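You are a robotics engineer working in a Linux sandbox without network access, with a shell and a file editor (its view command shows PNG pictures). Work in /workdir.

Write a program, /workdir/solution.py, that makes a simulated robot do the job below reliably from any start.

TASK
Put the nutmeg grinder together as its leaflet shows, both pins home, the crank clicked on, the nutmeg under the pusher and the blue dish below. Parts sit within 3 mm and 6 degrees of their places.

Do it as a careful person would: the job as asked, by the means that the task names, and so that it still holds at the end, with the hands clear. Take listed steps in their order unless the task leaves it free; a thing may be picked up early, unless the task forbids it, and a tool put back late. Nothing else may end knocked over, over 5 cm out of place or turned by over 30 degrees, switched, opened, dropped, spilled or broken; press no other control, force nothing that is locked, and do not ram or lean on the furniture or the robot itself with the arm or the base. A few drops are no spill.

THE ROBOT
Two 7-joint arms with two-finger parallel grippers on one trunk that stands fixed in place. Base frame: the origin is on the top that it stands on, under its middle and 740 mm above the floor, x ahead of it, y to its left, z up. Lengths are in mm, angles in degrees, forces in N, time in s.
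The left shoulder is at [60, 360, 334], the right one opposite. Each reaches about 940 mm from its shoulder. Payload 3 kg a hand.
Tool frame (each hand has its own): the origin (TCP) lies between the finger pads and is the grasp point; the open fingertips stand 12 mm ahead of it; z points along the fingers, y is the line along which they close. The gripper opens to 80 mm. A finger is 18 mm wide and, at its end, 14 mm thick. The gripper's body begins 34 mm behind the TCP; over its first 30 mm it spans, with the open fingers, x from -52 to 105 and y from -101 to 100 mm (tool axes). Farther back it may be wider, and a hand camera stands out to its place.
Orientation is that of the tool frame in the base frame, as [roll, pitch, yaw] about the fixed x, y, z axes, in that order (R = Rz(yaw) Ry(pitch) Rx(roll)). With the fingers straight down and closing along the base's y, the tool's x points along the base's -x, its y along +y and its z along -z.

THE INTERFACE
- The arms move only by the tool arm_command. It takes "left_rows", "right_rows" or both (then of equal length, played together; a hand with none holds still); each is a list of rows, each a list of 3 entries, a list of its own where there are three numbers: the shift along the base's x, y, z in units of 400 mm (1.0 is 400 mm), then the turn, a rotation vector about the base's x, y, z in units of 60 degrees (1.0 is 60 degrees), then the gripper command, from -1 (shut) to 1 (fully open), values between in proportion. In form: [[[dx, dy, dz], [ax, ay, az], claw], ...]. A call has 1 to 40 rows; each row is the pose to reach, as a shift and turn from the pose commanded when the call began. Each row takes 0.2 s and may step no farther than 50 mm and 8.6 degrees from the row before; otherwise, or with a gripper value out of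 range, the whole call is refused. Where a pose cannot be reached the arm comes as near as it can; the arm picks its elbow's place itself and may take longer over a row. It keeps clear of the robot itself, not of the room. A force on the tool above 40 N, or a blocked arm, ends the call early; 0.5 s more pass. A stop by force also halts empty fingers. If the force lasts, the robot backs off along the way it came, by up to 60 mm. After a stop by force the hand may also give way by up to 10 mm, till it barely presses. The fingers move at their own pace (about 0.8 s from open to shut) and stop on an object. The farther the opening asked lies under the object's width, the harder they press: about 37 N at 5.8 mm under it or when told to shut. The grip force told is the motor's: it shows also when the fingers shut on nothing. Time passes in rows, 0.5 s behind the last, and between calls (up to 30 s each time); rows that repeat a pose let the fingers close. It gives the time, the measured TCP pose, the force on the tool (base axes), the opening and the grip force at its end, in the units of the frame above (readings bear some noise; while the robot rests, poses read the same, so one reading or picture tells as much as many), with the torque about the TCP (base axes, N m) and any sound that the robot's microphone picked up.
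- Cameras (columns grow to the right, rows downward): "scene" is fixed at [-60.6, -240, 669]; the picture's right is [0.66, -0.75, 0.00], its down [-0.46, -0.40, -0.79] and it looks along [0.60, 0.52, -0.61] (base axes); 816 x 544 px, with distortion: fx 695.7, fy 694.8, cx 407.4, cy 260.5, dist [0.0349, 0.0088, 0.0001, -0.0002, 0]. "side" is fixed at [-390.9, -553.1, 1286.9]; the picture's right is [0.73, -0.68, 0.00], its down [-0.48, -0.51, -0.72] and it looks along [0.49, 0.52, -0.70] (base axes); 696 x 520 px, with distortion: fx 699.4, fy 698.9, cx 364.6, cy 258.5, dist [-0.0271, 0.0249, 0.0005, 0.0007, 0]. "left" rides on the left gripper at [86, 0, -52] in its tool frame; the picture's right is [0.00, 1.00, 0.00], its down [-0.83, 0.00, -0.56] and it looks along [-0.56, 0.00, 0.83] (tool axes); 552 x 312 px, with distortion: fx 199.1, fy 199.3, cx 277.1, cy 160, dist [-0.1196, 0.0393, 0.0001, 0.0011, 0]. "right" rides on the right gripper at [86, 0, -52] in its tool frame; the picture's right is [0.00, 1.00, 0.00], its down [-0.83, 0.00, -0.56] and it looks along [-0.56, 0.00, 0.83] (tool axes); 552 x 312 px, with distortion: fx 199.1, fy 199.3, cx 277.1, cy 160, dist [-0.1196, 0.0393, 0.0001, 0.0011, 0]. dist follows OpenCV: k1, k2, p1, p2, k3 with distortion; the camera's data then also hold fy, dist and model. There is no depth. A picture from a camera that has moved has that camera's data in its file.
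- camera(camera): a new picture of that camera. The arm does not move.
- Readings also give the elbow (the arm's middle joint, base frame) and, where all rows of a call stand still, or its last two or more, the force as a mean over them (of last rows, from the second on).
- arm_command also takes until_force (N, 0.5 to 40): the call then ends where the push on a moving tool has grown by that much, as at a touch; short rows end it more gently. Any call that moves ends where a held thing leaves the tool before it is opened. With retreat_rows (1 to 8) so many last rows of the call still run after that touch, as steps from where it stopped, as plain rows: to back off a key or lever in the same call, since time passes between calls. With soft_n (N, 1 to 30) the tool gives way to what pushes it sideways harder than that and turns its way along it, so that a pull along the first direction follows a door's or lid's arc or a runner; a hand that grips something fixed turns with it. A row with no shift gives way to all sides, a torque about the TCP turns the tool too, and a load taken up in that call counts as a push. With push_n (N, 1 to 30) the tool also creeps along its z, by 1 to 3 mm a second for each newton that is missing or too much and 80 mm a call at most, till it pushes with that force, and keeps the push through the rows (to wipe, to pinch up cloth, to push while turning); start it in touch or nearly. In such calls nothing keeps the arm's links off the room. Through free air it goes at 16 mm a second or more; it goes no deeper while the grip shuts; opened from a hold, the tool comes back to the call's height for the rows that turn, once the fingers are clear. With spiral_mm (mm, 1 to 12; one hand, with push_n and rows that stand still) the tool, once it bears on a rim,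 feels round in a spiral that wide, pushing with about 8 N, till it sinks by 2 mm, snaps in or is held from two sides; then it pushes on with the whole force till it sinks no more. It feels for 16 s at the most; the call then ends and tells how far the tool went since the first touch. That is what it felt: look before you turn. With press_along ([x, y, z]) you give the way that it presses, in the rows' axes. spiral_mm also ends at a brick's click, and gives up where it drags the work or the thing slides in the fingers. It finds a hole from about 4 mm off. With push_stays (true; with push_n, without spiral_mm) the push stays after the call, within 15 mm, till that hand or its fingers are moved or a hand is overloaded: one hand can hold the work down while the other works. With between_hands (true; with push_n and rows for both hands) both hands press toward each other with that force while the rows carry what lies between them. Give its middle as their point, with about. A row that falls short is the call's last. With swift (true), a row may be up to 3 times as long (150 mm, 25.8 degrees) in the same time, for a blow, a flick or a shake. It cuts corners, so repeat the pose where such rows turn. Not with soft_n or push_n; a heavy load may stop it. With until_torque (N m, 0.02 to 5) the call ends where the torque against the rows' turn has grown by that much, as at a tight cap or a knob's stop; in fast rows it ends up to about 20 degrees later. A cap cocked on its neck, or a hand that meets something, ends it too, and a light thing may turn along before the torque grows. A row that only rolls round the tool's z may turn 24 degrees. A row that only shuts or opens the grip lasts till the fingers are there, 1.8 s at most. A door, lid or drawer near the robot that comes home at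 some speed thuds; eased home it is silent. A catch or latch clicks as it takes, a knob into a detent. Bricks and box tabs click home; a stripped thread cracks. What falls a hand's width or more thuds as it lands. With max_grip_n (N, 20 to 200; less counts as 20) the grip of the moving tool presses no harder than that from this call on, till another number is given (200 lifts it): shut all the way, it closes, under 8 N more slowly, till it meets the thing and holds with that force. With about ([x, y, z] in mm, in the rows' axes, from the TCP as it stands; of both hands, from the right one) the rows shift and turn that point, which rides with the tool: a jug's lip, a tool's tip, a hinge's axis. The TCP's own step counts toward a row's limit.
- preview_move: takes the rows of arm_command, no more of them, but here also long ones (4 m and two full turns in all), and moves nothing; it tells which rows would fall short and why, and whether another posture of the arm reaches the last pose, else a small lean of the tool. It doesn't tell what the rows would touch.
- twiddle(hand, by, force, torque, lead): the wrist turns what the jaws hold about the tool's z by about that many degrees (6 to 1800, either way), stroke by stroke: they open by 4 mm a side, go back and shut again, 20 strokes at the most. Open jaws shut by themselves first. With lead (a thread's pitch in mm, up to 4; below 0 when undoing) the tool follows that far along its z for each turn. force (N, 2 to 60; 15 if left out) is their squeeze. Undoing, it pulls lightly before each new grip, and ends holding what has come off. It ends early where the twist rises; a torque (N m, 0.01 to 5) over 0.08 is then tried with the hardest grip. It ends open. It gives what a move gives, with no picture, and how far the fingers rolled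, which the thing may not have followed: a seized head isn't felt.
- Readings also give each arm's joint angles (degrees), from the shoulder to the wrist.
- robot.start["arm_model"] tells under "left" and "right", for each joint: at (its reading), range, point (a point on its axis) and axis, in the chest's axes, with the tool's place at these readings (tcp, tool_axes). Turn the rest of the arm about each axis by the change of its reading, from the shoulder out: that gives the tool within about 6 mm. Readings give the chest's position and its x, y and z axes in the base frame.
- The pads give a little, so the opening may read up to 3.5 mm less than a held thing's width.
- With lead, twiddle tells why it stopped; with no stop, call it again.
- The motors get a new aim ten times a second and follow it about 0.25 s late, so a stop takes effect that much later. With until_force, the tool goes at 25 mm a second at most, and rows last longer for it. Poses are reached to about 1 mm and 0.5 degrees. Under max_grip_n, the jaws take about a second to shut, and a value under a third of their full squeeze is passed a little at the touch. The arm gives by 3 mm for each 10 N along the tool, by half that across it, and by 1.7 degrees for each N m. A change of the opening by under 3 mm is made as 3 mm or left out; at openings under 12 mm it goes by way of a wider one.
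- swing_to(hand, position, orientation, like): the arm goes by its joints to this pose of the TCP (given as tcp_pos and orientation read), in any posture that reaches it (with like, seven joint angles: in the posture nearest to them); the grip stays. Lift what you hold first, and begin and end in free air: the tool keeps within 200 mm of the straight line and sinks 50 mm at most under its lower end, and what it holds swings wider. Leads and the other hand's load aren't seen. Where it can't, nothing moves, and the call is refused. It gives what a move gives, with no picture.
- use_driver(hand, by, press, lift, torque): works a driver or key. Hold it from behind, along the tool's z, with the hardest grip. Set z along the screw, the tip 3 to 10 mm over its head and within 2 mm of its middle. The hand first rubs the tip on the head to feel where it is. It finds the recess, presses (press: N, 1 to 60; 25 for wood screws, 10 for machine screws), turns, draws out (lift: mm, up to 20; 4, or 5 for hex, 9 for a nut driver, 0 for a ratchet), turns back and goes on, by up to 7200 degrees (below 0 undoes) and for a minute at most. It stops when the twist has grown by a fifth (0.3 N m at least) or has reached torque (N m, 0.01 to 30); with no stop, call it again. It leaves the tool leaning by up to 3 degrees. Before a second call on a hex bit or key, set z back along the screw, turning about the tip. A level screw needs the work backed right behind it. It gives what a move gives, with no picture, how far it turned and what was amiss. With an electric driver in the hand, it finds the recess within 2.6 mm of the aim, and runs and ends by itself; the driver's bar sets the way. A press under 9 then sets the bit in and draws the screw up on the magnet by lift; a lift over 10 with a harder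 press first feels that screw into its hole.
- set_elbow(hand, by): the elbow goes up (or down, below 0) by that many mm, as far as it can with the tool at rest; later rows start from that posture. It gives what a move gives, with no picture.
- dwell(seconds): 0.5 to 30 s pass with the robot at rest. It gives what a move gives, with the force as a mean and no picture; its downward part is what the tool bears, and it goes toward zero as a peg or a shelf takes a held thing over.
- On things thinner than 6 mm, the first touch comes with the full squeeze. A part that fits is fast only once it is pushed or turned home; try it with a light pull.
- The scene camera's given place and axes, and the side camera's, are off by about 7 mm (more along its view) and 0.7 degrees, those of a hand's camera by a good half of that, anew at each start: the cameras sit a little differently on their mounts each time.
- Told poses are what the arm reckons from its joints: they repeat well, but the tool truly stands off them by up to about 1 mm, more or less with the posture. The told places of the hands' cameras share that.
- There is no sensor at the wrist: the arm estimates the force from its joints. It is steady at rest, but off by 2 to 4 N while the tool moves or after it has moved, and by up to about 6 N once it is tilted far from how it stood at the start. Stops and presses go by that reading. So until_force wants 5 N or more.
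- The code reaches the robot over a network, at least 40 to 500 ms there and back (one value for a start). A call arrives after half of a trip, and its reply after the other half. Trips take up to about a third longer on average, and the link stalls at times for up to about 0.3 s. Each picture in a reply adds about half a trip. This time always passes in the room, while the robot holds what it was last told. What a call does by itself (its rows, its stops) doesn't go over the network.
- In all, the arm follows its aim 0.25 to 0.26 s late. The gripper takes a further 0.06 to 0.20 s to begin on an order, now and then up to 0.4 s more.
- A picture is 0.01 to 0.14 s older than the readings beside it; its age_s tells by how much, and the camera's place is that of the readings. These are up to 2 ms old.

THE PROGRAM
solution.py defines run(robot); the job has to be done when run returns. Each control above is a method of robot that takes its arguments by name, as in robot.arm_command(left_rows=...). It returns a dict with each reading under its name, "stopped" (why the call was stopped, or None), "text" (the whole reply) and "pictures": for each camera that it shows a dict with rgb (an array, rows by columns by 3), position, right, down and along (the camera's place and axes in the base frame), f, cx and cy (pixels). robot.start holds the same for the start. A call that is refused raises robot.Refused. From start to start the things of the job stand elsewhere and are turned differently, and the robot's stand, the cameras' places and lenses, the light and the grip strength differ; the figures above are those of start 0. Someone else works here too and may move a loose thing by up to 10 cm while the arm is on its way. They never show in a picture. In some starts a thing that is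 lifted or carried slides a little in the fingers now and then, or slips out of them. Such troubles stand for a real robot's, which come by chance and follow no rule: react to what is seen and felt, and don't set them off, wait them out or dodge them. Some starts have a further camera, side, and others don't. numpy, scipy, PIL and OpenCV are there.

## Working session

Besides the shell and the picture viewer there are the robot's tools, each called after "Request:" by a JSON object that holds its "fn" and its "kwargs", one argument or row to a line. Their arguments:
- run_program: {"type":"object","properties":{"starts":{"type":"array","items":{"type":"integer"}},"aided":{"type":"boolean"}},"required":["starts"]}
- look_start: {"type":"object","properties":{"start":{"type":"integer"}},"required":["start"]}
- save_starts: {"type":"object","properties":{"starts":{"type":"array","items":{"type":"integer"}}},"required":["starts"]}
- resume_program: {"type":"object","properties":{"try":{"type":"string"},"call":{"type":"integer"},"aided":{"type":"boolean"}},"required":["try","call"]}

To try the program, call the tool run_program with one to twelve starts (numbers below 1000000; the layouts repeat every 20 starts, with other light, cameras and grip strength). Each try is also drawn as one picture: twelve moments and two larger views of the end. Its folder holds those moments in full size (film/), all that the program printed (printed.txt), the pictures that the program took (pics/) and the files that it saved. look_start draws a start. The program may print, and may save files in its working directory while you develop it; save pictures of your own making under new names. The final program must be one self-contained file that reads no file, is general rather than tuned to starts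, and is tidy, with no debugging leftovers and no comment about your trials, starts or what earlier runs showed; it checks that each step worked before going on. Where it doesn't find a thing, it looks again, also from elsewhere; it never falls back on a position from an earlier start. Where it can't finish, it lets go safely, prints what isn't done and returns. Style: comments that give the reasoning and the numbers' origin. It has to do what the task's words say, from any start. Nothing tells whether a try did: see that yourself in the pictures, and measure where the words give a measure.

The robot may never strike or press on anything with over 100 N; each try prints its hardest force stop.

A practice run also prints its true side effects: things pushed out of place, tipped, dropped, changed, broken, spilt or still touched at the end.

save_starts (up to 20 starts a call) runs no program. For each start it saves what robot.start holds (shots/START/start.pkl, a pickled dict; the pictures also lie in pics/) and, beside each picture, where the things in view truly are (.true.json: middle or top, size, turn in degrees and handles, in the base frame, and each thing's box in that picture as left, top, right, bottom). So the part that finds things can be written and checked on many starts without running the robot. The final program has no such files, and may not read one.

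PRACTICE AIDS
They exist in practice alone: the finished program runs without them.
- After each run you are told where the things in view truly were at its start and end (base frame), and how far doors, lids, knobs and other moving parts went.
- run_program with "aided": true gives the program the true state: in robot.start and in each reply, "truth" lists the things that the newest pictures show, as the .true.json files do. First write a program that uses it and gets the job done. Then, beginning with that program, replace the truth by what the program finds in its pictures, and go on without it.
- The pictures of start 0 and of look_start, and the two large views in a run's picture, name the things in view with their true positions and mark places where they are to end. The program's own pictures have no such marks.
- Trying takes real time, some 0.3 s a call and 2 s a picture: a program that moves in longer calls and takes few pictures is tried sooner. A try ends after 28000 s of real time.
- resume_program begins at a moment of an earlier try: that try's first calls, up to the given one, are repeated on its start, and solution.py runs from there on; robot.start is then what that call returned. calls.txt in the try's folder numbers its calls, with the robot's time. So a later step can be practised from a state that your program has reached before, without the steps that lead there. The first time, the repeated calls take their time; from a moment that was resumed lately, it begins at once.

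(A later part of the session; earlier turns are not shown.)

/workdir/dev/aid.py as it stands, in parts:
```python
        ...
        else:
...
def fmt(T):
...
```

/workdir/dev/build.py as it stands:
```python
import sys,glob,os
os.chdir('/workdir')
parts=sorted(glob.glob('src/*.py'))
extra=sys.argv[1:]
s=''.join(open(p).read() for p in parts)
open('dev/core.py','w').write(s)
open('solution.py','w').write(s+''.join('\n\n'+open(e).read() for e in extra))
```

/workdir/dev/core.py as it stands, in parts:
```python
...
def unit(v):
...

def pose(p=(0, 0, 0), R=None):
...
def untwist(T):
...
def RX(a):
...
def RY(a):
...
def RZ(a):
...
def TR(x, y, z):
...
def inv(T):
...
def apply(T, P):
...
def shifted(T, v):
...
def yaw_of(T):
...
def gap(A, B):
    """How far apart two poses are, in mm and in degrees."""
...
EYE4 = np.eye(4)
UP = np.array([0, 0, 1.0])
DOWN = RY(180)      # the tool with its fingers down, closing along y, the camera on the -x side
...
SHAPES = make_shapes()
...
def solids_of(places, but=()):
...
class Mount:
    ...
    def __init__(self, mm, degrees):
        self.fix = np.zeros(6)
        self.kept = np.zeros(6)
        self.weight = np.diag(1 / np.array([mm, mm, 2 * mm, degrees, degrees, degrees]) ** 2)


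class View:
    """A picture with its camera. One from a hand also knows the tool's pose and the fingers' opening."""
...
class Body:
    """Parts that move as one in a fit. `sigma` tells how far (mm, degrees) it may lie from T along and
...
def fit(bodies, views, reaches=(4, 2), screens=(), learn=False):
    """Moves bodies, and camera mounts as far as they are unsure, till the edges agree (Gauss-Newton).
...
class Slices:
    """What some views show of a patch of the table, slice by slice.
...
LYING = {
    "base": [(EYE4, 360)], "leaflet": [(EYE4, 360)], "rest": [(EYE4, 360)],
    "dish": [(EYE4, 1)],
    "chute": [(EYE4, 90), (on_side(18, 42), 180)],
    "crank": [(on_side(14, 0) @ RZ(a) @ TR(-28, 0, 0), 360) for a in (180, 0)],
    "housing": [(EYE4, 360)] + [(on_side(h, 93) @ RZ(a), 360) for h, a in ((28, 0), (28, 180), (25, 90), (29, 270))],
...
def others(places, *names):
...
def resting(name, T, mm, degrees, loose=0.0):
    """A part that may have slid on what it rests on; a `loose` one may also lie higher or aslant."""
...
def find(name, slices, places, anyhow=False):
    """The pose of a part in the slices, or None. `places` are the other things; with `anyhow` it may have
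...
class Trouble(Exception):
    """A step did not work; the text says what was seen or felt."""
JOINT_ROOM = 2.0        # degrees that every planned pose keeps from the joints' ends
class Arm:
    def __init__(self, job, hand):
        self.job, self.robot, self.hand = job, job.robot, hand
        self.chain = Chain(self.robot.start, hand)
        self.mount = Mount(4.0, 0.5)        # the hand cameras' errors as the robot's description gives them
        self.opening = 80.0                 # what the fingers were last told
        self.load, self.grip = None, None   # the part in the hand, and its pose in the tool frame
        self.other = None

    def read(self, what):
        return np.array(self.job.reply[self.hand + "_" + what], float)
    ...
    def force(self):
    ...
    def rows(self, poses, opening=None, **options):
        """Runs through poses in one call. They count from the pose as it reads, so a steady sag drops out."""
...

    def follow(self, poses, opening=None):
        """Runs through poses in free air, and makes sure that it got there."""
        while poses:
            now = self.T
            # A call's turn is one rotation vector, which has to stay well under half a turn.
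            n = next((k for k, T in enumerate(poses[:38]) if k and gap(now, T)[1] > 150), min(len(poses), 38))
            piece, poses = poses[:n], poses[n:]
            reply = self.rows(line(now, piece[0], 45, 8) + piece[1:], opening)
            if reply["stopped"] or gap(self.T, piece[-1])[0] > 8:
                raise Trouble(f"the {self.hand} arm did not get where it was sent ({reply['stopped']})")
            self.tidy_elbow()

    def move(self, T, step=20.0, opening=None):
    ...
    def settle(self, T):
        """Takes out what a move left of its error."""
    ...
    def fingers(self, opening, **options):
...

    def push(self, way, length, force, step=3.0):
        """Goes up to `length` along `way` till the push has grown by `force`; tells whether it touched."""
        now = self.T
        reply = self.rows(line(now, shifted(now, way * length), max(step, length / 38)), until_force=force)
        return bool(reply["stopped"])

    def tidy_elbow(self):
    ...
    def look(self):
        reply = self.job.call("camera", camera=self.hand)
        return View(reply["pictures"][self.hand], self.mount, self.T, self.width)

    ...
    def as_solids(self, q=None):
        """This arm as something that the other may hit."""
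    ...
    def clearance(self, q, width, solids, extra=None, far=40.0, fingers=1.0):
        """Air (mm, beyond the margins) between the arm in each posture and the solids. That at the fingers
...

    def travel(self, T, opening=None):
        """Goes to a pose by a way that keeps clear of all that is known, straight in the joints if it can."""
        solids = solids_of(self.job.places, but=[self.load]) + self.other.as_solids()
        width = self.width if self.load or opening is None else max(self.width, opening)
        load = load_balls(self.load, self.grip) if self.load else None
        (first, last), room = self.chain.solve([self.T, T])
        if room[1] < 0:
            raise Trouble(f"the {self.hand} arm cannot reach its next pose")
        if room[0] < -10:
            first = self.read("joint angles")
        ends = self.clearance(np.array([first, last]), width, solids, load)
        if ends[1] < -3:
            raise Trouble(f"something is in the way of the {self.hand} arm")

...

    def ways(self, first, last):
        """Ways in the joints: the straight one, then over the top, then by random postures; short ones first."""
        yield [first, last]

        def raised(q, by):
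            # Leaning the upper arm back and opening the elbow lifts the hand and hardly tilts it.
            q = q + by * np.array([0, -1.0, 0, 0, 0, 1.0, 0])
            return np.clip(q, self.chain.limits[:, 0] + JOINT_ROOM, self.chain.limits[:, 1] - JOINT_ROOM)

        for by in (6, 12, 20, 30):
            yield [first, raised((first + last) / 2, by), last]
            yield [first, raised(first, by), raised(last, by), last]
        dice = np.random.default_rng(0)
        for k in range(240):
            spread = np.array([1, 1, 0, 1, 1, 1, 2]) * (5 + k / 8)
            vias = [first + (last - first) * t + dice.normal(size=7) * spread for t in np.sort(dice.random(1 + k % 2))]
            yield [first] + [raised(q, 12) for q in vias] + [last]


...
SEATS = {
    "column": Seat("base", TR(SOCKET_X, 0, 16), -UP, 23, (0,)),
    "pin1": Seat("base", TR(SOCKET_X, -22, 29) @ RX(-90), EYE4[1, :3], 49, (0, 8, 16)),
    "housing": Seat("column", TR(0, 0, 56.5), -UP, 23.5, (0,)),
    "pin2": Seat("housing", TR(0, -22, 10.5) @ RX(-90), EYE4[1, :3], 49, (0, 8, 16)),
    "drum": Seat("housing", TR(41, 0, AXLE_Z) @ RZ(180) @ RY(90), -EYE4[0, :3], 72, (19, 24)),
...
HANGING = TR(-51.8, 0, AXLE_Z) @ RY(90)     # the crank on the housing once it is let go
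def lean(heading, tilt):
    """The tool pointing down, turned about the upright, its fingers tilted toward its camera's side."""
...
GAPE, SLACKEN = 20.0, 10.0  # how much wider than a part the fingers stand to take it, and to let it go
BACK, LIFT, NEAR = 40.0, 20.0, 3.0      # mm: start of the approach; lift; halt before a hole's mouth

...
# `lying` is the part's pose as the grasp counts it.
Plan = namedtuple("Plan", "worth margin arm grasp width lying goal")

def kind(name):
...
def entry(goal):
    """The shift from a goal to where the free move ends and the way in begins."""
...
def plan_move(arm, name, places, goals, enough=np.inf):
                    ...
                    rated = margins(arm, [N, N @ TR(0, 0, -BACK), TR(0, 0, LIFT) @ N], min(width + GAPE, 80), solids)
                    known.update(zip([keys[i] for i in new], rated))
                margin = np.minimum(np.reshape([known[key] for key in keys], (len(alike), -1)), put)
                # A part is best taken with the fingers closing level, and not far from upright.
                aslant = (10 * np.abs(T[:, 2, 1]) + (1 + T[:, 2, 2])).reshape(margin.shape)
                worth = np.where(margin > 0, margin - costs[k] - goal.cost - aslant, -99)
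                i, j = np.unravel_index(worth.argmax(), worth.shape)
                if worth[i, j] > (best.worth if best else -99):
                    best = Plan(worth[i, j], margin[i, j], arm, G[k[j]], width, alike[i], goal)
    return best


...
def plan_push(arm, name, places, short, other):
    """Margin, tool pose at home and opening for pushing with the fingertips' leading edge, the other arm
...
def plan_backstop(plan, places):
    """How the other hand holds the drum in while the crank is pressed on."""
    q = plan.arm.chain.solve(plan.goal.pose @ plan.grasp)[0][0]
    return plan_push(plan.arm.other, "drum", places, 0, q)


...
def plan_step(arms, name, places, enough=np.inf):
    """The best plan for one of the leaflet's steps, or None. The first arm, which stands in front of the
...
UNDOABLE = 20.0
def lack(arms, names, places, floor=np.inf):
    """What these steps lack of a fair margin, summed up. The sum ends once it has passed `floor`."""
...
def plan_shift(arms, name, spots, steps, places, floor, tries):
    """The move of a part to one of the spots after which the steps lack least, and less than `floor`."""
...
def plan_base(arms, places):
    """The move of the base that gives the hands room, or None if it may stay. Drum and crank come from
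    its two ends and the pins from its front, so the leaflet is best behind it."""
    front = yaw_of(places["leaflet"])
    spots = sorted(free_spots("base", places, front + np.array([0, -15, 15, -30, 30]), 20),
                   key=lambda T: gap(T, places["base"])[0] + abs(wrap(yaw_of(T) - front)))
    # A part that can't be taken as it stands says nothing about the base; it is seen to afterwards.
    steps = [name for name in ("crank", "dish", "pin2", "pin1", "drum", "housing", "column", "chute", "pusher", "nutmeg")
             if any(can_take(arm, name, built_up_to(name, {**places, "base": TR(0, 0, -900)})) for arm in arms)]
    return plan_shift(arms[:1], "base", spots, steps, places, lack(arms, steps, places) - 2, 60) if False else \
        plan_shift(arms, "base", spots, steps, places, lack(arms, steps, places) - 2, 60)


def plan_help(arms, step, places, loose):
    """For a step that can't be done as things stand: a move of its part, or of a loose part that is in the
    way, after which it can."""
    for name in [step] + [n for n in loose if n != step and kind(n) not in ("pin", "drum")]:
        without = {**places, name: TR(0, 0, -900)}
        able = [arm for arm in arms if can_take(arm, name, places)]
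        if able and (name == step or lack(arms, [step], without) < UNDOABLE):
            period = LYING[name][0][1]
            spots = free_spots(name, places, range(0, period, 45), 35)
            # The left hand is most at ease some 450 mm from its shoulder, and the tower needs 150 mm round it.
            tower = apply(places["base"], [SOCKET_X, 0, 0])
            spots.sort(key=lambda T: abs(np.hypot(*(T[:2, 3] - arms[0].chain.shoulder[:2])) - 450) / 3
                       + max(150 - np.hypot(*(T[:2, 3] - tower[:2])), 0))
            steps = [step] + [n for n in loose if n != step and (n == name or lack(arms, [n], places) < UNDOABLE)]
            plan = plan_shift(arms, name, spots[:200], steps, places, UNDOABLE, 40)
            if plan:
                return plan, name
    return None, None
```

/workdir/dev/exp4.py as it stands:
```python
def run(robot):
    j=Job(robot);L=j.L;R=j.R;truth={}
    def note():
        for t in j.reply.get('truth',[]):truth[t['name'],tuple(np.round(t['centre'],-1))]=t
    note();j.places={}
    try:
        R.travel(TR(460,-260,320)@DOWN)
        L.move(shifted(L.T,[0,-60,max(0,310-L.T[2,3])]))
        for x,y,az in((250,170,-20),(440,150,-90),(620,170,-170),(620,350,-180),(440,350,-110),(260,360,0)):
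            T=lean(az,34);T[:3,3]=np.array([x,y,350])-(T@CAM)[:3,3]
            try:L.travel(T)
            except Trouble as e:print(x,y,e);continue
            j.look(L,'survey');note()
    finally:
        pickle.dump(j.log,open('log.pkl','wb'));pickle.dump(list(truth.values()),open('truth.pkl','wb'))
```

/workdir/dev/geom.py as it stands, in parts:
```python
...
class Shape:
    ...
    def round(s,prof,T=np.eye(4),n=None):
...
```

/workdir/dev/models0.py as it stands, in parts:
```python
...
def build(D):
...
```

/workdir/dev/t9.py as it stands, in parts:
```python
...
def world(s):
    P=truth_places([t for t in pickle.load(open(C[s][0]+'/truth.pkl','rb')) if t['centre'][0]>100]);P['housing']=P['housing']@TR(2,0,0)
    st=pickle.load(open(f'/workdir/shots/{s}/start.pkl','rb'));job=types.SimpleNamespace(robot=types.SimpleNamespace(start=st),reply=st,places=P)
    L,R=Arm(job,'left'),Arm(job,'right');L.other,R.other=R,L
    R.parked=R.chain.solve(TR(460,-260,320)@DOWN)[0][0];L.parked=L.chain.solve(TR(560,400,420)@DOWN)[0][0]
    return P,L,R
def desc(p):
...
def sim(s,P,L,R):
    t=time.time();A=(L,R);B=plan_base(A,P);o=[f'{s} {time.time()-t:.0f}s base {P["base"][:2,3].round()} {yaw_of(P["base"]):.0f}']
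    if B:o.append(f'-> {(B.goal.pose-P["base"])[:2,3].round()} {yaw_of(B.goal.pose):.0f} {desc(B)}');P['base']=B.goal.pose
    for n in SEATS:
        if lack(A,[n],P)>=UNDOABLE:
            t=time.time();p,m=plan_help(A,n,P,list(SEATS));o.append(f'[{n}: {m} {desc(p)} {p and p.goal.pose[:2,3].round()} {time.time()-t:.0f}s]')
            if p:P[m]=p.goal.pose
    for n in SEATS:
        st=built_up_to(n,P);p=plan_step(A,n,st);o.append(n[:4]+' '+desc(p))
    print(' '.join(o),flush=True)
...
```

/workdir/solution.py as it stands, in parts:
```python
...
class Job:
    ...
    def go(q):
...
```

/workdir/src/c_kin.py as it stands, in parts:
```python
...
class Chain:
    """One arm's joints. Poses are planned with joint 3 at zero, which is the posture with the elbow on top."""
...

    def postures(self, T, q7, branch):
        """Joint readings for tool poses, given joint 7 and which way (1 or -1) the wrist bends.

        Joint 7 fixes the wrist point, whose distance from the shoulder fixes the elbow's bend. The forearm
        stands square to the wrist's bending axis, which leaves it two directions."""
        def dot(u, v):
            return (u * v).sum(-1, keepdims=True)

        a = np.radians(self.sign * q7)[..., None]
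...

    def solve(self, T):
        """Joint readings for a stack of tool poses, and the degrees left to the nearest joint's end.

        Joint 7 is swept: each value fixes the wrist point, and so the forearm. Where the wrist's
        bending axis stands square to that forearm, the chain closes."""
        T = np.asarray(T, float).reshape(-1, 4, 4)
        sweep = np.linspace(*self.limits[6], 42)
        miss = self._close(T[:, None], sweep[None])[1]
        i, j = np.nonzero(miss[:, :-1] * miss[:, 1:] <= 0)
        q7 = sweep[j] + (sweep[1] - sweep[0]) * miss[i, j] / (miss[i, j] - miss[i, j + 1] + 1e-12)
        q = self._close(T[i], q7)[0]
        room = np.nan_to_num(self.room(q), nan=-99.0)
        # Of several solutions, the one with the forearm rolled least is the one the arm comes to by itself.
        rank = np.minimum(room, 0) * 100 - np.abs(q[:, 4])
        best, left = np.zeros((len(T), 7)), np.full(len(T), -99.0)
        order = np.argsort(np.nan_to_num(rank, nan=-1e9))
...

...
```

Request:
{"fn": "run_program", "kwargs": {
  "starts": [18],
  "aided": true
}}

```text
start 18: the program crashed; ended at 0 s after 0 calls; force stops 0; side effects: none; picture: runs/026_start18/film.png
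truly, at the start (base frame, mm): iron grinder base middle [346.0, 347.0, 20.0], turned 81.0 degrees; square column middle [215.0, 260.0, 40.0], turned 153.0 degrees; lock pin middle [407.0, 148.0, 19.0], turned -2.0 degrees; grinder housing middle [159.0, 521.0, 47.0], turned -39.0 degrees; lock pin middle [457.0, 146.0, 19.0], turned -2.0 degrees; grating drum middle [532.0, 158.0, 39.0], turned -162.0 degrees; feed chute middle [517.0, 374.0, 21.0], turned 159.0 degrees; round nutmeg middle [540.0, 319.0, 11.0], turned -42.0 degrees; wooden pusher middle [458.0, 330.0, 30.0], turned -71.0 degrees; blue catch dish middle [619.0, 404.0, 12.0], turned 125.0 degrees; red grinder crank middle [301.0, 149.0, 14.0], turned -84.0 degrees; grinder leaflet middle [438.0, 581.0, 133.0], turned 0.0 degrees; drum rest middle [472.0, 160.0, 11.0], turned -2.0 degrees
truly, at the end (base frame, mm): iron grinder base middle [346.0, 347.0, 20.0], turned 81.0 degrees; square column middle [215.0, 260.0, 40.0], turned 153.0 degrees; lock pin middle [407.0, 148.0, 19.0], turned -2.0 degrees; grinder housing middle [159.0, 521.0, 47.0], turned -39.0 degrees; lock pin middle [457.0, 146.0, 19.0], turned -2.0 degrees; grating drum middle [532.0, 158.0, 39.0], turned -162.0 degrees; feed chute middle [517.0, 374.0, 21.0], turned 159.0 degrees; round nutmeg middle [540.0, 319.0, 11.0], turned -42.0 degrees; wooden pusher middle [458.0, 330.0, 30.0], turned -71.0 degrees; blue catch dish middle [619.0, 404.0, 12.0], turned 125.0 degrees; red grinder crank middle [301.0, 149.0, 14.0], turned -84.0 degrees; grinder leaflet middle [438.0, 581.0, 133.0], turned 0.0 degrees; drum rest middle [472.0, 160.0, 11.0], turned -2.0 degrees
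Traceback (most recent call last):
  File "solution.py", line 1328, in run
    j=Job(robot);L=j.L;R=j.R;P=j.places
  File "solution.py", line 1272, in __init__
    s.robot=robot;s.reply=robot.start;s.places=truth_places(robot.start['truth']) if 'truth' in robot.start else {}
                                               ^^^^^^^^^^^^
NameError: name 'truth_places' is not defined
```

```bash
cd /workdir; python3 dev/build.py dev/aid.py dev/expjob.py dev/exp5.py
```

```text
(no output)
```

Request:
{"fn": "run_program", "kwargs": {
  "starts": [18],
  "aided": true
}}

```text
start 18: the program crashed; ended at 15 s after 7 calls; force stops 0; side effects: none; picture: runs/027_start18/film.png
truly, at the start (base frame, mm): iron grinder base middle [346.0, 347.0, 20.0], turned 81.0 degrees; square column middle [215.0, 260.0, 40.0], turned 153.0 degrees; lock pin middle [407.0, 148.0, 19.0], turned -2.0 degrees; grinder housing middle [159.0, 521.0, 47.0], turned -39.0 degrees; lock pin middle [457.0, 146.0, 19.0], turned -2.0 degrees; grating drum middle [532.0, 158.0, 39.0], turned -162.0 degrees; feed chute middle [517.0, 374.0, 21.0], turned 159.0 degrees; round nutmeg middle [540.0, 319.0, 11.0], turned -42.0 degrees; wooden pusher middle [458.0, 330.0, 30.0], turned -71.0 degrees; blue catch dish middle [619.0, 404.0, 12.0], turned 125.0 degrees; red grinder crank middle [301.0, 149.0, 14.0], turned -84.0 degrees; grinder leaflet middle [438.0, 581.0, 133.0], turned 0.0 degrees; drum rest middle [472.0, 160.0, 11.0], turned -2.0 degrees
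truly, at the end (base frame, mm): iron grinder base middle [346.0, 347.0, 20.0], turned 81.0 degrees; square column middle [215.0, 260.0, 40.0], turned 153.0 degrees; lock pin middle [407.0, 148.0, 19.0], turned -2.0 degrees; grinder housing middle [159.0, 521.0, 47.0], turned -39.0 degrees; lock pin middle [457.0, 146.0, 19.0], turned -2.0 degrees; grating drum middle [532.0, 158.0, 39.0], turned -162.0 degrees; feed chute middle [517.0, 374.0, 21.0], turned 159.0 degrees; round nutmeg middle [540.0, 319.0, 11.0], turned -42.0 degrees; wooden pusher middle [458.0, 330.0, 30.0], turned -71.0 degrees; blue catch dish middle [619.0, 404.0, 12.0], turned 125.0 degrees; red grinder crank middle [301.0, 149.0, 14.0], turned -84.0 degrees; grinder leaflet middle [438.0, 581.0, 133.0], turned 0.0 degrees
  -47.  164. -149.  -16.   35.] [-135.  -10.   59.  165. -148.  -26.   35.]
0 0 -20.7 [   1.    6.  -68.  164. -156.  -15.   51.] [-123.  -12.   56.  164. -156.  -24.   51.]
0 5 -26.0 [-154.  -15.   88.  167. -139.  -16.   35.] [-132.  -25.   66.  168. -138.  -28.   35.]
0 10 -30.7 [  31.   19.  -89.  165. -146.  -16.   51.] [-127.  -26.   70.  166. -146.  -26.   51.]
0 15 -31.7 [  37.   26.  -89.  166. -141.  -17.   51.] [-127.  -34.   75.  166. -140.  -28.   51.]
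180 -15 -31.7 [  9.  10. -36. 164. 150. -16. -37.] [-67.  -1.  40. 165. 150. -26. -37.]
180 -10 -30.7 [-47.   4.  17. 167. 139. -16. -29.] [ 31. -10. -60. 167. 139. -28. -29.]
180 -5 -26.0 [-155.  -14.   89.  166. -142.  -16. -141.] [-131.  -23.   66.  167. -142.  -27. -141.]
180 0 -20.7 [-131.   12.   89.  168.  135.  -17.  -37.] [ 24. -23. -66. 168. 134. -30. -37.]
180 5 -16.9 [ -37.    5.  -38.  164. -152.  -16. -141.] [-131.   -9.   56.  164. -151.  -26. -141.]
180 10 -15.8 [-143.   21.   86.  164.  143.  -19.  -61.] [ 18. -28. -75. 165. 143. -29. -61.]
180 15 -34.9 [-116.   11.   34.  161. -160.  -19. -141.] [-149.    4.   66.  161. -160.  -27. -141.]
4
swing [ -0. -40.   5. 149.  33.  54. -36.] [ 1.2 -0.1 -0.9  0.1 -1.1 -0.4  1. ] [0.4 0.3] 3.2
swing [ 13. -46.  -4. 146.  59.  45. -67.] [ 0.6 -0.2 -0.4  0.1 -0.2 -0.3 -0. ] [0.6 0.3] 1.7
swing [ 13. -50. -28. 155.  92.  21. -57.] [ 0.3 -0.1 -0.3  0.   0.3 -0.2 -0.4] [0.4 0.3] 1.7
swing [ 12. -53. -51. 163. 124.  -3. -48.] [-1.6  0.5  1.7  1.4 -4.2  1.5  5.5] [0.6 0.3] 1.6
Traceback (most recent call last):
  File "solution.py", line 1376, in run
    for w in way[1:]:go(w)
                     ~~^^^
  File "solution.py", line 1358, in go
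    for k in range(1,n+1):swing(a+(q-a)*k/n)
                          ~~~~~^^^^^^^^^^^^^
  File "solution.py", line 1354, in swing
    r=j.call('swing_to',hand='left',position=T[:3,3].tolist(),orientation=Rotation.from_matrix(T[:3,:3]).as_euler('xyz',degrees=True).tolist(),like=q.tolist())
  File "solution.py", line 1298, in call
    r=getattr(s.robot,m)(**k)
Refused: it found no way there; nothing moved
```

```bash
cd /workdir
python3 - <<'E'
s=open('src/h_plan.py').read()
s=s.replace('''    return plan_shift(arms[:1], "base", spots, steps, places, lack(arms, steps, places) - 2, 60) if False else \\
        plan_shift(''','''    return plan_shift(''')
s=s.replace("BACK, LIFT, NEAR = 40.0, 20.0, 3.0      # mm: start of the approach; lift; halt before a hole's mouth","BACK, LIFT = 40.0, 20.0     # mm of straight way before a grasp, and of straight lift after it")
s=s.replace('Plan = namedtuple("Plan", "worth margin arm grasp width lying goal")','Plan = namedtuple("Plan", "name worth margin arm grasp width lying goal")').replace("best = Plan(worth[i, j]","best = Plan(name, worth[i, j]")
s=s.replace("                return plan, name\n    return None, None","                return plan\n    return None")
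s+='''

# The hand camera in the tool frame, as the robot's description gives it.
CAMERA = TR(86, 0, -52) @ RY(-34) @ RZ(90)


def plan_view(arm, places, point, heading, slope, reach):
    """A tool pose from which the camera sees a point, from about `reach` mm away, looking along `heading`
    and `slope` degrees downward; or None. The point lies above the picture's middle, clear of the fingers."""
    choices = [(pose(point) @ RZ(heading + turned) @ RY(90 + min(slope + steeper, 90)) @ RZ(roll - 90)
                @ TR(0, 0, -reach - farther) @ RX(-10) @ inv(CAMERA),
                abs(turned) / 12 + steeper / 8 + farther / 25 + abs(roll) / 200)
               for turned in (0, -20, 20, -45, 45) for steeper in (0, 12, 25) for farther in (0, 40, 90)
               for roll in range(-180, 180, 45)]
    T, costs = (np.array(column) for column in zip(*choices))
    q, room = arm.chain.solve(T)
    k = np.nonzero(room > JOINT_ROOM + 3)[0]
    solids = solids_of(places, but=[arm.load]) + arm.other.as_solids()
    air = arm.clearance(q[k], 80, solids, arm.load_balls(), 25)
    k, air = k[air > 10], air[air > 10]
    return T[k[(air / 5 - costs[k]).argmax()]] if len(k) else None
'''
open('src/h_plan.py','w').write(s)
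s=open('dev/t9.py').read()
s=s.replace("p,m=plan_help(A,n,P,list(SEATS));","p=plan_help(A,n,P,list(SEATS));m=p and p.name;");open('dev/t9.py','w').write(s)

s=open('src/c_kin.py').read()
a=s.index("    def postures(");b=s.index("    def solve(")
open('dev/postures.txt','w').write(s[a:b]);s=s[:a]+s[b:]
s=s.replace('''        room = np.nan_to_num(self.room(q), nan=-99.0)
        # Of several solutions, the one with the forearm rolled least is the one the arm comes to by itself.
''','''        # With the forearm rolled over and the wrist bent backward, the arm would not get there by itself.
        room = np.nan_to_num(np.minimum.reduce([self.room(q), 125 - np.abs(q[:, 4]), q[:, 5] - 5]), nan=-99.0)
''')
open('src/c_kin.py','w').write(s)

s=open('src/g_arm.py').read()
s=s.replace('''    def __init__(self, job, hand):
''','''    def __init__(self, job, hand, parking):
''').replace('''        self.other = None

''','''        self.held_width = 0.0
        self.parking, self.parked = parking, self.chain.solve(parking)[0][0]
        self.other = None

''')
s=s.replace('''    def follow(self, poses, opening=None):''','''    def step(self, shift):
        """Rows for a small shift. Under load they must count from the pose as commanded, not as it reads."""
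        return {self.hand + "_rows": [[(np.asarray(shift) / 400).tolist(), [0, 0, 0], self.opening / 40 - 1]] * 3}

    def check_load(self):
        if self.load and self.width < self.held_width - 6:
            name, self.load = self.load, None
            raise Trouble(f"the {name} slipped out of the fingers")

    def load_balls(self):
        return load_balls(self.load, self.grip) if self.load else None

    def follow(self, poses, opening=None):''')
s=s.replace('''            if reply["stopped"] or gap(self.T, piece[-1])[0] > 8:''','''            self.check_load()
            if reply["stopped"] or gap(self.T, piece[-1])[0] > 8:''')
s=s.replace('''        load = load_balls(self.load, self.grip) if self.load else None
''','''        load = self.load_balls()
''')
s=s.replace('''    def push(self, way, length, force, step=3.0):''','''    def push(self, way, length, force, step=1.5):''')
s=s.replace('''        return bool(reply["stopped"])
''','''        self.check_load()
        return bool(reply["stopped"])
''')
s=s.replace('''    def ways(self, first, last):''','''    def park(self):
        if gap(self.T, self.parking)[0] > 20:
            self.travel(self.parking)

    def ways(self, first, last):''')
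open('src/g_arm.py','w').write(s)
s=open('dev/t9.py').read()
s=s.replace("L,R=Arm(job,'left'),Arm(job,'right')","L,R=Arm(job,'left',PARKING['left']),Arm(job,'right',PARKING['right'])").replace("    R.parked=R.chain.solve(TR(460,-260,320)@DOWN)[0][0];L.parked=L.chain.solve(TR(560,400,420)@DOWN)[0][0]\n","");open('dev/t9.py','w').write(s)
E
cat > src/i_job.py <<'E'


# ---------------------------------------------------------------------------
# The job
# ---------------------------------------------------------------------------

# The table lies in front of the left arm. From 350 mm up, these six camera places (x, y, the hand's
# heading) show all of it twice or more; the differing headings bring out how the camera sits on its hand.
SURVEY = ((250, 170, -20), (440, 150, -90), (620, 170, -170), (620, 350, -180), (440, 350, -110), (260, 360, 0))
TABLE = ((100, -30), (800, 700))
PARKING = {"left": TR(520, 390, 480) @ lean(90, 0), "right": TR(460, -260, 320) @ DOWN}
NEAR = 2.0      # mm before a hole's mouth at which a part is lined up
# Where the mouth is tried if a part lands on its rim; the fits leave about half a mm a side.
PECKS = [(0, 0)] + [(r * np.cos(a), r * np.sin(a)) for r, first in ((0.9, 0), (1.7, 0.5))
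                    for a in first + np.pi / 3 * np.array([0, 3, 1, 4, 2, 5])]


class Job:
    def __init__(self, robot):
        self.robot, self.reply = robot, robot.start
        self.places = {}            # the pose of each thing, as last seen
        self.built = ["base"]       # the parts that are on the grinder
        self.arms = self.left, self.right = [Arm(self, hand, PARKING[hand]) for hand in ("left", "right")]
        self.left.other, self.right.other = self.right, self.left

    def call(self, control, **arguments):
        self.reply = getattr(self.robot, control)(**arguments)
        dbg_call(self, control, arguments)
        return self.reply

    # Looking ---------------------------------------------------------------

    def survey(self, aside=0):
        """Pictures of the whole table; `aside` gives other places to look from."""
        self.right.park()
        views = []
        for x, y, heading in SURVEY:
            for height in (350, 400, 450):
                T = lean(heading + 20 * aside, 34)
                T[:3, 3] = np.array([x + 40 * aside, y - 30 * abs(aside), height]) - (T @ CAMERA)[:3, 3]
                if self.left.can_be_at(T):
                    self.left.travel(T, 80)
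                    views.append(self.left.look())
                    break
        return views

    def look_at(self, arm, point, heading, slope, reach):
        T = plan_view(arm, self.places, point, heading, slope, reach)
        if T is None:
            return []
        arm.travel(T)
        return [arm.look()]

    def calibrate(self, views, reaches):
        """Fits all known things and the cameras' mounts to each other."""
        bodies = {name: resting(name, T, 3, 3) for name, T in self.places.items() if name != "leaflet"}
        for mount in {view.mount for view in views}:
            mount.forget()
        fit(list(bodies.values()), views, reaches, learn=True)
        self.places.update({name: body.T for name, body in bodies.items()})
        dbg("cal", [a.mount.fix.round(2) for a in self.arms], {n: round(float(b.score), 2) for n, b in bodies.items()})

    def find_everything(self):
        # The left hand may start over the leaflet, so it first draws back toward the table's front.
        self.right.park()
        self.left.move(shifted(self.left.T, [0, -60, max(0, 310 - self.left.T[2, 3])]))
        views = []
        for aside in (0, 1, -1):
            views += self.survey(aside)
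            # Things of a clear colour are found though the camera is unsure; they tell how it sits.
            for names, slack in ((("base", "dish", "chute"), 3.5), (LYING, 1.5)):
                slices = Slices(views, *TABLE, slack)
                for name in names:
                    T = self.places[name] if name in self.places else find(name, slices, self.places, aside != 0)
                    if T is not None:
                        self.places[name] = T
                if self.places:
                    self.calibrate(views, (6, 3))
            missing = [name for name in LYING if name not in self.places]
            if not missing:
                break
        else:
            raise Trouble("not found: " + ", ".join(missing))
        # Close, slanting pictures tell a camera's shift from its turn; the right camera is measured here too.
        base = self.places["base"][:3, 3] + UP * 20
        for heading in (60, 170):
            views += self.look_at(self.left, base, heading, 55, 170)
        self.calibrate(views, (3,))
        self.left.park()
        for point, heading, slope, reach in ((base - [0, 90, 0], 0, 90, 300), (base, 40, 55, 190), (base, 130, 60, 190)):
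            views += self.look_at(self.right, point, heading, slope, reach)
            self.calibrate(views, (12, 6, 3) if reach == 300 else (6, 3))

    def see_grinder(self, views, reach=4):
        """Corrects the place of the grinder as a whole; tells whether it was seen there."""
        base = self.places["base"]
        body = Body([(name, inv(base) @ self.places[name]) for name in self.built], base, (2, 2, 0, 0, 0, 1.5))
        fit([body], views, (reach, 2), others(self.places, *self.built))
        dbg("  grinder", body.move.round(1), round(body.score, 2), body.points)
        if body.score > 0.3:
            for name in self.built:
                self.places[name] = body.T @ inv(base) @ self.places[name]
        return body.score > 0.3 or body.points < 40

    def see_part(self, name, views, mm, degrees, along=0.0, carries=True):
        """Corrects the pose of a part on the grinder, where the joints' play lets it lean, and of those that
        it carries. `along` is how far it may be from its seat on the way in. Tells how well it was seen."""
        T, way = self.places[name], self.way_in(name)
        middle = pose(apply(T, SHAPES[name].tri.mean((0, 1))), self.places["base"][:3, :3])
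        sigma = np.maximum([mm, mm, 0.4], np.abs(way @ middle[:3, :3]) * along)
        body = Body([(name, EYE4)], T, (*sigma, degrees, degrees, degrees), axes=inv(T) @ middle)
        fit([body], views, (2 * max(mm, along) + 1, 2), others(self.places, name))
        dbg("  part", name, body.move.round(1), round(body.score, 2), body.points)
        if body.score > 0.28:
            moved = [name]
            for other in self.built[1:]:
                if carries and SEATS[other].taker in moved:
                    moved.append(other)
            for other in moved:
                self.places[other] = body.T @ inv(T) @ self.places[other]
        return body.score if body.points > 20 else None

    def way_in(self, name):
        return self.places[SEATS[name].taker][:3, :3] @ SEATS[name].way

    def see_load(self, arm, view):
        """Corrects how the part lies in the fingers. It can have slid along the pads or swung between them."""
        arm.check_load()
        best = None
        for swing in (0, 10, -10, 20, -20, 32, -32):
            body = Body([(arm.load, EYE4)], RY(swing) @ arm.grip, (2, 0.3, 2, 1, 3, 1), inv(RY(swing) @ arm.grip), held=True)
            fit([body], [view], (12, 4) if best else (4, 2), others(self.places, arm.load))
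            if not best or body.score > best.score + 0.03:
                best = body
            if best.score > 0.42:
                break
        dbg("  load", arm.load, untwist(best.T @ inv(arm.grip)).round(1), round(best.score, 2), best.points, swing, arm.width)
        if best.score > 0.25:
            arm.grip = best.T
        self.places[arm.load] = arm.T @ arm.grip

    # Handling --------------------------------------------------------------

    def take(self, plan):
        name, arm = plan.name, plan.arm
        dbg("take", name, arm.hand, round(plan.margin, 1), plan.goal.short, fmt(plan.lying @ plan.grasp), "->", fmt(plan.goal.pose @ plan.grasp))
        arm.other.park()
        arm.travel(plan.lying @ plan.grasp @ TR(0, 0, -BACK), min(plan.width + GAPE, 80))
        view = arm.look()
        body = resting(name, plan.lying, 3, 4)
        fit([body], [view], (14, 5, 2), others(self.places, name))
        dbg("  before", body.move.round(1), round(body.score, 2), body.points)
        if body.score < 0.3 or gap(body.T, plan.lying)[0] > 6:
            raise Trouble(f"the {name} is not where it was")
        self.places[name] = body.T
        T = body.T @ plan.grasp
        arm.settle(T @ TR(0, 0, -BACK))
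        if arm.push(T[:3, 2], BACK - 3, 12, 4):
            arm.move(T @ TR(0, 0, -BACK), 10)
            raise Trouble(f"the fingers met something on their way to the {name}")
        arm.settle(T)
        arm.fingers(0)
        dbg("  grip", arm.width, arm.force().round(1))
        if not -5 < arm.width - plan.width < 3:
            arm.fingers(min(plan.width + GAPE, 80))
            arm.move(T @ TR(0, 0, -BACK), 10)
            raise Trouble(f"the fingers did not get the {name}")
        arm.load, arm.grip, arm.held_width = name, inv(plan.grasp), arm.width
        arm.move(shifted(arm.T, UP * LIFT), 5)
        self.see_load(arm, arm.look())

    def let_go(self, arm):
        self.places[arm.load] = arm.T @ arm.grip
        arm.load = None
        arm.fingers(arm.held_width + SLACKEN)
        arm.move(arm.T @ TR(0, 0, -BACK), 8)

    def set_down(self, arm, T):
        """Puts the part in the hand on the table at T."""
        name = arm.load
        arm.travel(shifted(T @ inv(arm.grip), UP * 17))
        self.see_load(arm, arm.look())
        arm.move(shifted(T @ inv(arm.grip), UP * 4), 5)
        arm.settle(shifted(T @ inv(arm.grip), UP * 4))
        # The base weighs 16 N, and the table should have taken most of that before the fingers open.
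        arm.push(-UP, 14 if name == "base" else 7, 14 if name == "base" else 6, 1)
        dbg("  down", fmt(arm.T @ arm.grip), arm.force().round(1))
        self.let_go(arm)
        body = resting(name, T, 3, 4)
        fit([body], [arm.look()], (6, 2), others(self.places, name))
        dbg("  stands", body.move.round(1), round(body.score, 2))
        if body.score < 0.3:
            raise Trouble(f"the {name} is not where it was set down")
        self.places[name] = body.T

    def shift(self, plan):
        self.take(plan)
        self.set_down(plan.arm, plan.goal.pose)

    def line_up(self, plan, before):
        """Holds the part `before` mm short of where it is to be let go, by a picture that shows both it and
        what takes it, so that the errors of arm and camera drop out. Gives the tool's pose at that goal."""
        name, arm, taker = plan.name, plan.arm, SEATS[plan.name].taker
        for _ in range(3):
            view = arm.look()
            self.see_load(arm, view)
            if not self.see_grinder([view]):
                raise Trouble("the grinder is not where it was")
            if taker != "base":
                self.see_part(taker, [view], 0.8, 0.7)
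            way = self.way_in(name)
            T = shifted(self.places[taker] @ plan.goal.seat @ inv(arm.grip), -way * plan.goal.short)
            off = gap(arm.T @ arm.grip, shifted(T, -way * before) @ arm.grip)
            if not arm.can_be_at(T, load=False):
                raise Trouble(f"the {name} has slid too far in the fingers")
            arm.settle(shifted(T, -way * before))
            if off[0] < 2 and off[1] < 1.5:
                break
        return T

    def insert(self, plan):
        """Brings the part in the hand into its seat, as far as the plan says."""
        name, arm, goal = plan.name, plan.arm, plan.goal
        arm.travel(shifted(goal.pose @ inv(arm.grip), entry(goal)))
        self.line_up(plan, goal.length + 8)
        if name == "crank":
            self.back_up(plan)
        T = self.line_up(plan, goal.length + NEAR + 1)
        way = self.way_in(name)
        sides = unit(np.cross(way, [0.3, 0.3, 1] if abs(way[2]) < 0.5 else self.places["base"][:3, 1]))
        sides = np.array([sides, np.cross(way, sides)])

        def left_to_go():
            return (T[:3, 3] - arm.T[:3, 3]) @ way

        # Parts that stand in their seats are pressed on it. Where one only has to be far enough in, a
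        # push must stay under the 9 N that tip the grinder.
        beyond = 0 if goal.short or name == "crank" else 3
        start = goal.length + NEAR
        for k, peck in enumerate(PECKS):
            arm.settle(shifted(T, peck @ sides - way * start))
            touched = arm.push(way, start + beyond, 8 if way[2] < -0.5 else 6)
            dbg("  peck", k, touched, round(left_to_go(), 1), (sides @ (arm.T[:3, 3] - T[:3, 3])).round(1), arm.force().round(1))
            if left_to_go() < (4.5 if name == "crank" else 2.5):
                return
            start = min(left_to_go() + 3, goal.length + NEAR)
            arm.rows([shifted(arm.T, -way * (start - left_to_go()))] * 2)
            if k % 4 == 0 and start > goal.length - 3:
                T = self.line_up(plan, start)
        arm.move(shifted(T, -way * (goal.length + 12)), 4)
        raise Trouble(f"the {name} does not go in")

    def push_home(self, name, short):
        """Pushes a pin or the drum the last of its way with the fingertips."""
        margin, T, opening, arm = max(((*plan_push(arm, name, self.places, short, arm.other.parked), arm)
                                       for arm in self.arms), key=lambda plan: plan[0] + 6 * (plan[3] is self.left))
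        if margin <= 0:
            raise Trouble(f"no hand has room to push the {name} home")
        way = self.way_in(name)
        arm.other.park()
        arm.travel(shifted(T, -way * (short + 25)), opening)
        arm.move(shifted(T, -way * (short + 6)), 5)
        arm.settle(shifted(T, -way * (short + 6)))
        # The tower gives way by up to 6 mm before it pushes back, so the push goes on past the seat, in
        # steps with the force read at rest.
        free = None
        for _ in range(int(short + 15)):
            self.call("arm_command", **arm.step(way))
            free = arm.force() @ way if free is None else free
            dbg("  push", round((arm.T[:3, 3] - T[:3, 3]) @ way, 1), round(free - arm.force() @ way, 1))
            if free - arm.force() @ way > 6:
                break
        self.call("arm_command", **arm.step(-way * 4))
        arm.move(shifted(T, -way * (short + 25)), 4)
        self.places[name] = self.places[SEATS[name].taker] @ SEATS[name].pose
        return arm

    def back_up(self, plan):
        """Sets the other hand's fingertips 2 mm before the drum's rim, since the crank would push it out."""
        helper, way = plan.arm.other, self.way_in("drum")
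        margin, T, opening = plan_backstop(plan, self.places)
        if margin <= 0:
            raise Trouble("no hand has room to hold the drum in")
        helper.travel(shifted(T, -way * 25), opening)
        helper.move(shifted(T, -way * 2), 4)
        helper.settle(shifted(T, -way * 2))

    def click(self, arm):
        """Both hands close in till the crank snaps on, which takes 14 to 18 N."""
        helper, way = arm.other, self.way_in("crank")
        free, clicked, pressed = arm.force() @ way, False, 0
        for _ in range(16):
            reply = self.call("arm_command", **arm.step(way), **helper.step(-way))
            clicked, pressed = "snap" in reply["text"] or "click" in reply["text"], free - arm.force() @ way
            dbg("  click", clicked, round(pressed, 1), round(helper.force() @ way, 1), fmt(inv(self.places["housing"]) @ arm.T @ arm.grip))
            if clicked or pressed > 27 or reply["stopped"]:
                break
        # The arms give by up to 3 mm for 10 N; that is taken back before anything lets go.
        ease = 0.2 * max(pressed, 0) + 0.5
        self.call("arm_command", **arm.step(-way * ease), **helper.step(way * ease))
        helper.move(shifted(helper.T, way * 25), 4)
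        return clicked

    def misfit(self, name):
        """How far a part is from its seat: in mm, and in degrees other than about a round part's axis."""
        seat = self.places[SEATS[name].taker] @ (HANGING if name == "crank" else SEATS[name].pose)
        T = self.places[name]
        slant = np.degrees(np.arccos(np.clip(seat[:3, 2] @ T[:3, 2], -1, 1)))
        return gap(seat, T)[0], slant if name in ("drum", "crank", "dish", "nutmeg") else gap(seat, T)[1]

    def do_step(self, name):
        plan = plan_step(self.arms, name, self.places)
        if plan is None:
            raise Trouble(f"no hand can bring the {name} to its seat")
        arm, seat = plan.arm, SEATS[name]
        self.take(plan)
        self.insert(plan)
        if name == "crank" and not self.click(arm):
            raise Trouble("the crank did not click")
        self.let_go(arm)
        self.built.append(name)
        self.places[name] = self.places[seat.taker] @ (HANGING if name == "crank" else seat.pose)
        if kind(name) in ("pin", "drum"):
            self.places[name] = shifted(self.places[name], -self.way_in(name) * plan.goal.short)
            self.see_tower([arm.look()], name, 3)
            arm = self.push_home(name, plan.goal.short + 2)
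        self.see_tower([arm.look()], name, 2)
        dbg("done", name, np.round(self.misfit(name), 1), self.reply["time"])

    def see_tower(self, views, name, along):
        self.see_grinder(views)
        for part in ("column", "housing"):
            if part in self.built and part != name:
                self.see_part(part, views, 1.5, 1.2)
        return self.see_part(name, views, 1.2, 1.5, along)

    def make_room(self):
        """Turns the base to face the hands, and moves parts that could not be reached when their turn comes."""
        plan = plan_base(self.arms, self.places)
        if plan:
            self.shift(plan)
        for name in SEATS:
            if lack(self.arms, [name], self.places) >= UNDOABLE:
                plan = plan_help(self.arms, name, self.places, list(SEATS))
                if plan:
                    self.shift(plan)

    def work(self):
        self.find_everything()
        dbg_truth(self)
        self.make_room()
        for name in SEATS:
            self.do_step(name)
        for arm in self.arms:
            arm.park()


def run(robot):
    job = Job(robot)
    try:
        job.work()
    except Trouble as trouble:
        print("Not finished:", trouble)
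    finally:
        dbg_end(job)
E
python3 - <<'E'
s=open('/workdir/src/e_vision.py').read()
s=s.replace('''        self.weight = np.diag(1 / np.array([mm, mm, 2 * mm, degrees, degrees, degrees]) ** 2)
''','''        self.weight = self.at_first = np.diag(1 / np.array([mm, mm, 2 * mm, degrees, degrees, degrees]) ** 2)

    def forget(self):
        """Makes ready for a fit to the same pictures again, which must not count twice."""
        self.kept, self.weight = np.zeros(6), self.at_first
''')
open('/workdir/src/e_vision.py','w').write(s)
s=open('/workdir/src/g_arm.py').read()
s=s.replace('''    def travel(self, T, opening=None):''','''    def can_be_at(self, T, load=True):
        """Whether the arm reaches a pose, and touches nothing there (with its load, if that counts)."""
        q, room = self.chain.solve(T)
        solids = solids_of(self.job.places, but=[self.load]) + self.other.as_solids()
        return room[0] > 0 and self.clearance(q, self.width, solids, self.load_balls() if load else None)[0] > -3

    def travel(self, T, opening=None):''')
s=s.replace('''        return View(reply["pictures"][self.hand], self.mount, self.T, self.width)''','''        dbg_look(self, reply)
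        return View(reply["pictures"][self.hand], self.mount, self.T, self.width)''')
open('/workdir/src/g_arm.py','w').write(s)
E
cat > dev/dbg.py <<'E'
import pickle,time as _time
LOG=[];TRUTH={};LAST=['']
def dbg(*a):
    print(*a,flush=True)
    if not str(a[0]).startswith(' '):LAST[0]=' '.join(map(str,a[:2]))
def dbg_call(j,control,args):
    r=j.reply;j.calls=getattr(j,'calls',0)+1
    if r['stopped'] and 'until_force' not in args:print('   stop:',control,r['stopped'])
    for l in r['text'].split('\n'):
        if 'heard' in l or 'short' in l:print('   #',j.calls,l[:200])
def dbg_look(a,r):
    p=r['pictures'][a.hand];LOG.append((f"{getattr(a.job,'calls',0)} {LAST[0]}",{k:p[k] for k in('position','right','down','along','f','fy','cx','cy','dist','rgb')},a.T,a.width,dict(a.job.places),a.load,a.grip,a.mount.fix.copy()));print(f'  [look {len(LOG)-1} call {a.job.calls} t {r["time"]:.0f}]')
def dbg_truth(j):
    print('found',{n:(T[:2,3].round().tolist(),round(yaw_of(T))) for n,T in j.places.items()})
def dbg_end(j):
    pickle.dump(LOG,open('log.pkl','wb'));print('cpu',round(_time.process_time()))
E
cat > dev/build.py <<'E'
import sys,glob,os,re
os.chdir('/workdir')
s=''.join(open(p).read() for p in sorted(glob.glob('src/*.py')))
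clean=re.sub(r'(?m)^ *dbg\w*\(.*\n','',s).replace('    finally:\n','') if True else s
open('dev/core.py','w').write(clean)
if os.environ.get('FINAL'):open('solution.py','w').write(clean)
else:open('solution.py','w').write(s+''.join('\n\n'+open(e).read() for e in ['dev/aid.py','dev/dbg.py']+sys.argv[1:]))
E
python3 dev/build.py; python3 -c "
import sys;sys.path.insert(0,'dev');from core import *
print(CAMERA.round(2))"; python3 -m pyflakes solution.py 2>/dev/null | head
```

```text
[[  0.    -0.83  -0.56  86.  ]
 [  1.     0.     0.     0.  ]
 [  0.    -0.56   0.83 -52.  ]
 [  0.     0.     0.     1.  ]]
```

Request:
{"fn": "run_program", "kwargs": {
  "starts": [4]
}}

```text
start 4: the program crashed; ended at 7 s after 5 calls; force stops 0; side effects: none; picture: runs/028_start4/film.png
truly, at the start (base frame, mm): iron grinder base middle [396.0, 313.0, 20.0], turned -4.0 degrees; square column middle [265.0, 282.0, 40.0], turned 33.0 degrees; lock pin middle [427.0, 154.0, 19.0], turned 1.0 degrees; grinder housing middle [192.0, 266.0, 47.0], turned -170.0 degrees; lock pin middle [477.0, 155.0, 19.0], turned 1.0 degrees; grating drum middle [552.0, 170.0, 39.0], turned -159.0 degrees; feed chute middle [526.0, 295.0, 21.0], turned 55.0 degrees; round nutmeg middle [238.0, 149.0, 11.0], turned 119.0 degrees; wooden pusher middle [598.0, 317.0, 30.0], turned -32.0 degrees; blue catch dish middle [682.0, 348.0, 12.0], turned 124.0 degrees; red grinder crank middle [294.0, 184.0, 14.0], turned -87.0 degrees; drum rest middle [492.0, 169.0, 11.0], turned 1.0 degrees; grinder leaflet middle [445.0, 554.0, 133.0], turned 0.0 degrees
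truly, at the end (base frame, mm): iron grinder base middle [396.0, 313.0, 20.0], turned -4.0 degrees; square column middle [265.0, 282.0, 40.0], turned 33.0 degrees; lock pin middle [427.0, 154.0, 19.0], turned 1.0 degrees; grinder housing middle [192.0, 266.0, 47.0], turned -170.0 degrees; lock pin middle [477.0, 155.0, 19.0], turned 1.0 degrees; grating drum middle [552.0, 170.0, 39.0], turned -159.0 degrees; feed chute middle [526.0, 295.0, 21.0], turned 55.0 degrees; round nutmeg middle [238.0, 149.0, 11.0], turned 119.0 degrees; wooden pusher middle [598.0, 317.0, 30.0], turned -32.0 degrees; blue catch dish middle [682.0, 348.0, 12.0], turned 124.0 degrees; red grinder crank middle [294.0, 184.0, 14.0], turned -87.0 degrees; drum rest middle [492.0, 169.0, 11.0], turned 1.0 degrees
cpu 1
Traceback (most recent call last):
  File "solution.py", line 1641, in run
    job.work()
    ~~~~~~~~^^
  File "solution.py", line 1629, in work
    self.find_everything()
    ~~~~~~~~~~~~~~~~~~~~^^
  File "solution.py", line 1349, in find_everything
    views += self.survey(aside)
             ~~~~~~~~~~~^^^^^^^
  File "solution.py", line 1323, in survey
    views.append(self.left.look())
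                 ~~~~~~~~~~~~~~^^
  File "solution.py", line 881, in look
    dbg_look(self, reply)
    ~~~~~~~~^^^^^^^^^^^^^
  File "solution.py", line 1682, in dbg_look
    p=r['pictures'][a.hand];LOG.append((f"{getattr(a.job,'calls',0)} {LAST[0]}",{k:p[k] for k in('position','right','down','along','f','fy','cx','cy','dist','rgb')},a.T,a.width,dict(a.job.places),a.load,a.grip,a.mount.fix.copy()));print(f'  [look {len(LOG)-1} call {a.job.calls} t {r["time"]:.0f}]')
                                                                                                                                                                     ^^^
  File "solution.py", line 804, in T
    return pose(self.read("tcp_pos"), Rotation.from_euler("xyz", self.read("orientation"), degrees=True).as_matrix())
                ~~~~~~~~~^^^^^^^^^^^
  File "solution.py", line 800, in read
    return np.array(self.job.reply[self.hand + "_" + what], float)
                    ~~~~~~~~~~~~~~^^^^^^^^^^^^^^^^^^^^^^^^
KeyError: 'left_tcp_pos'
```

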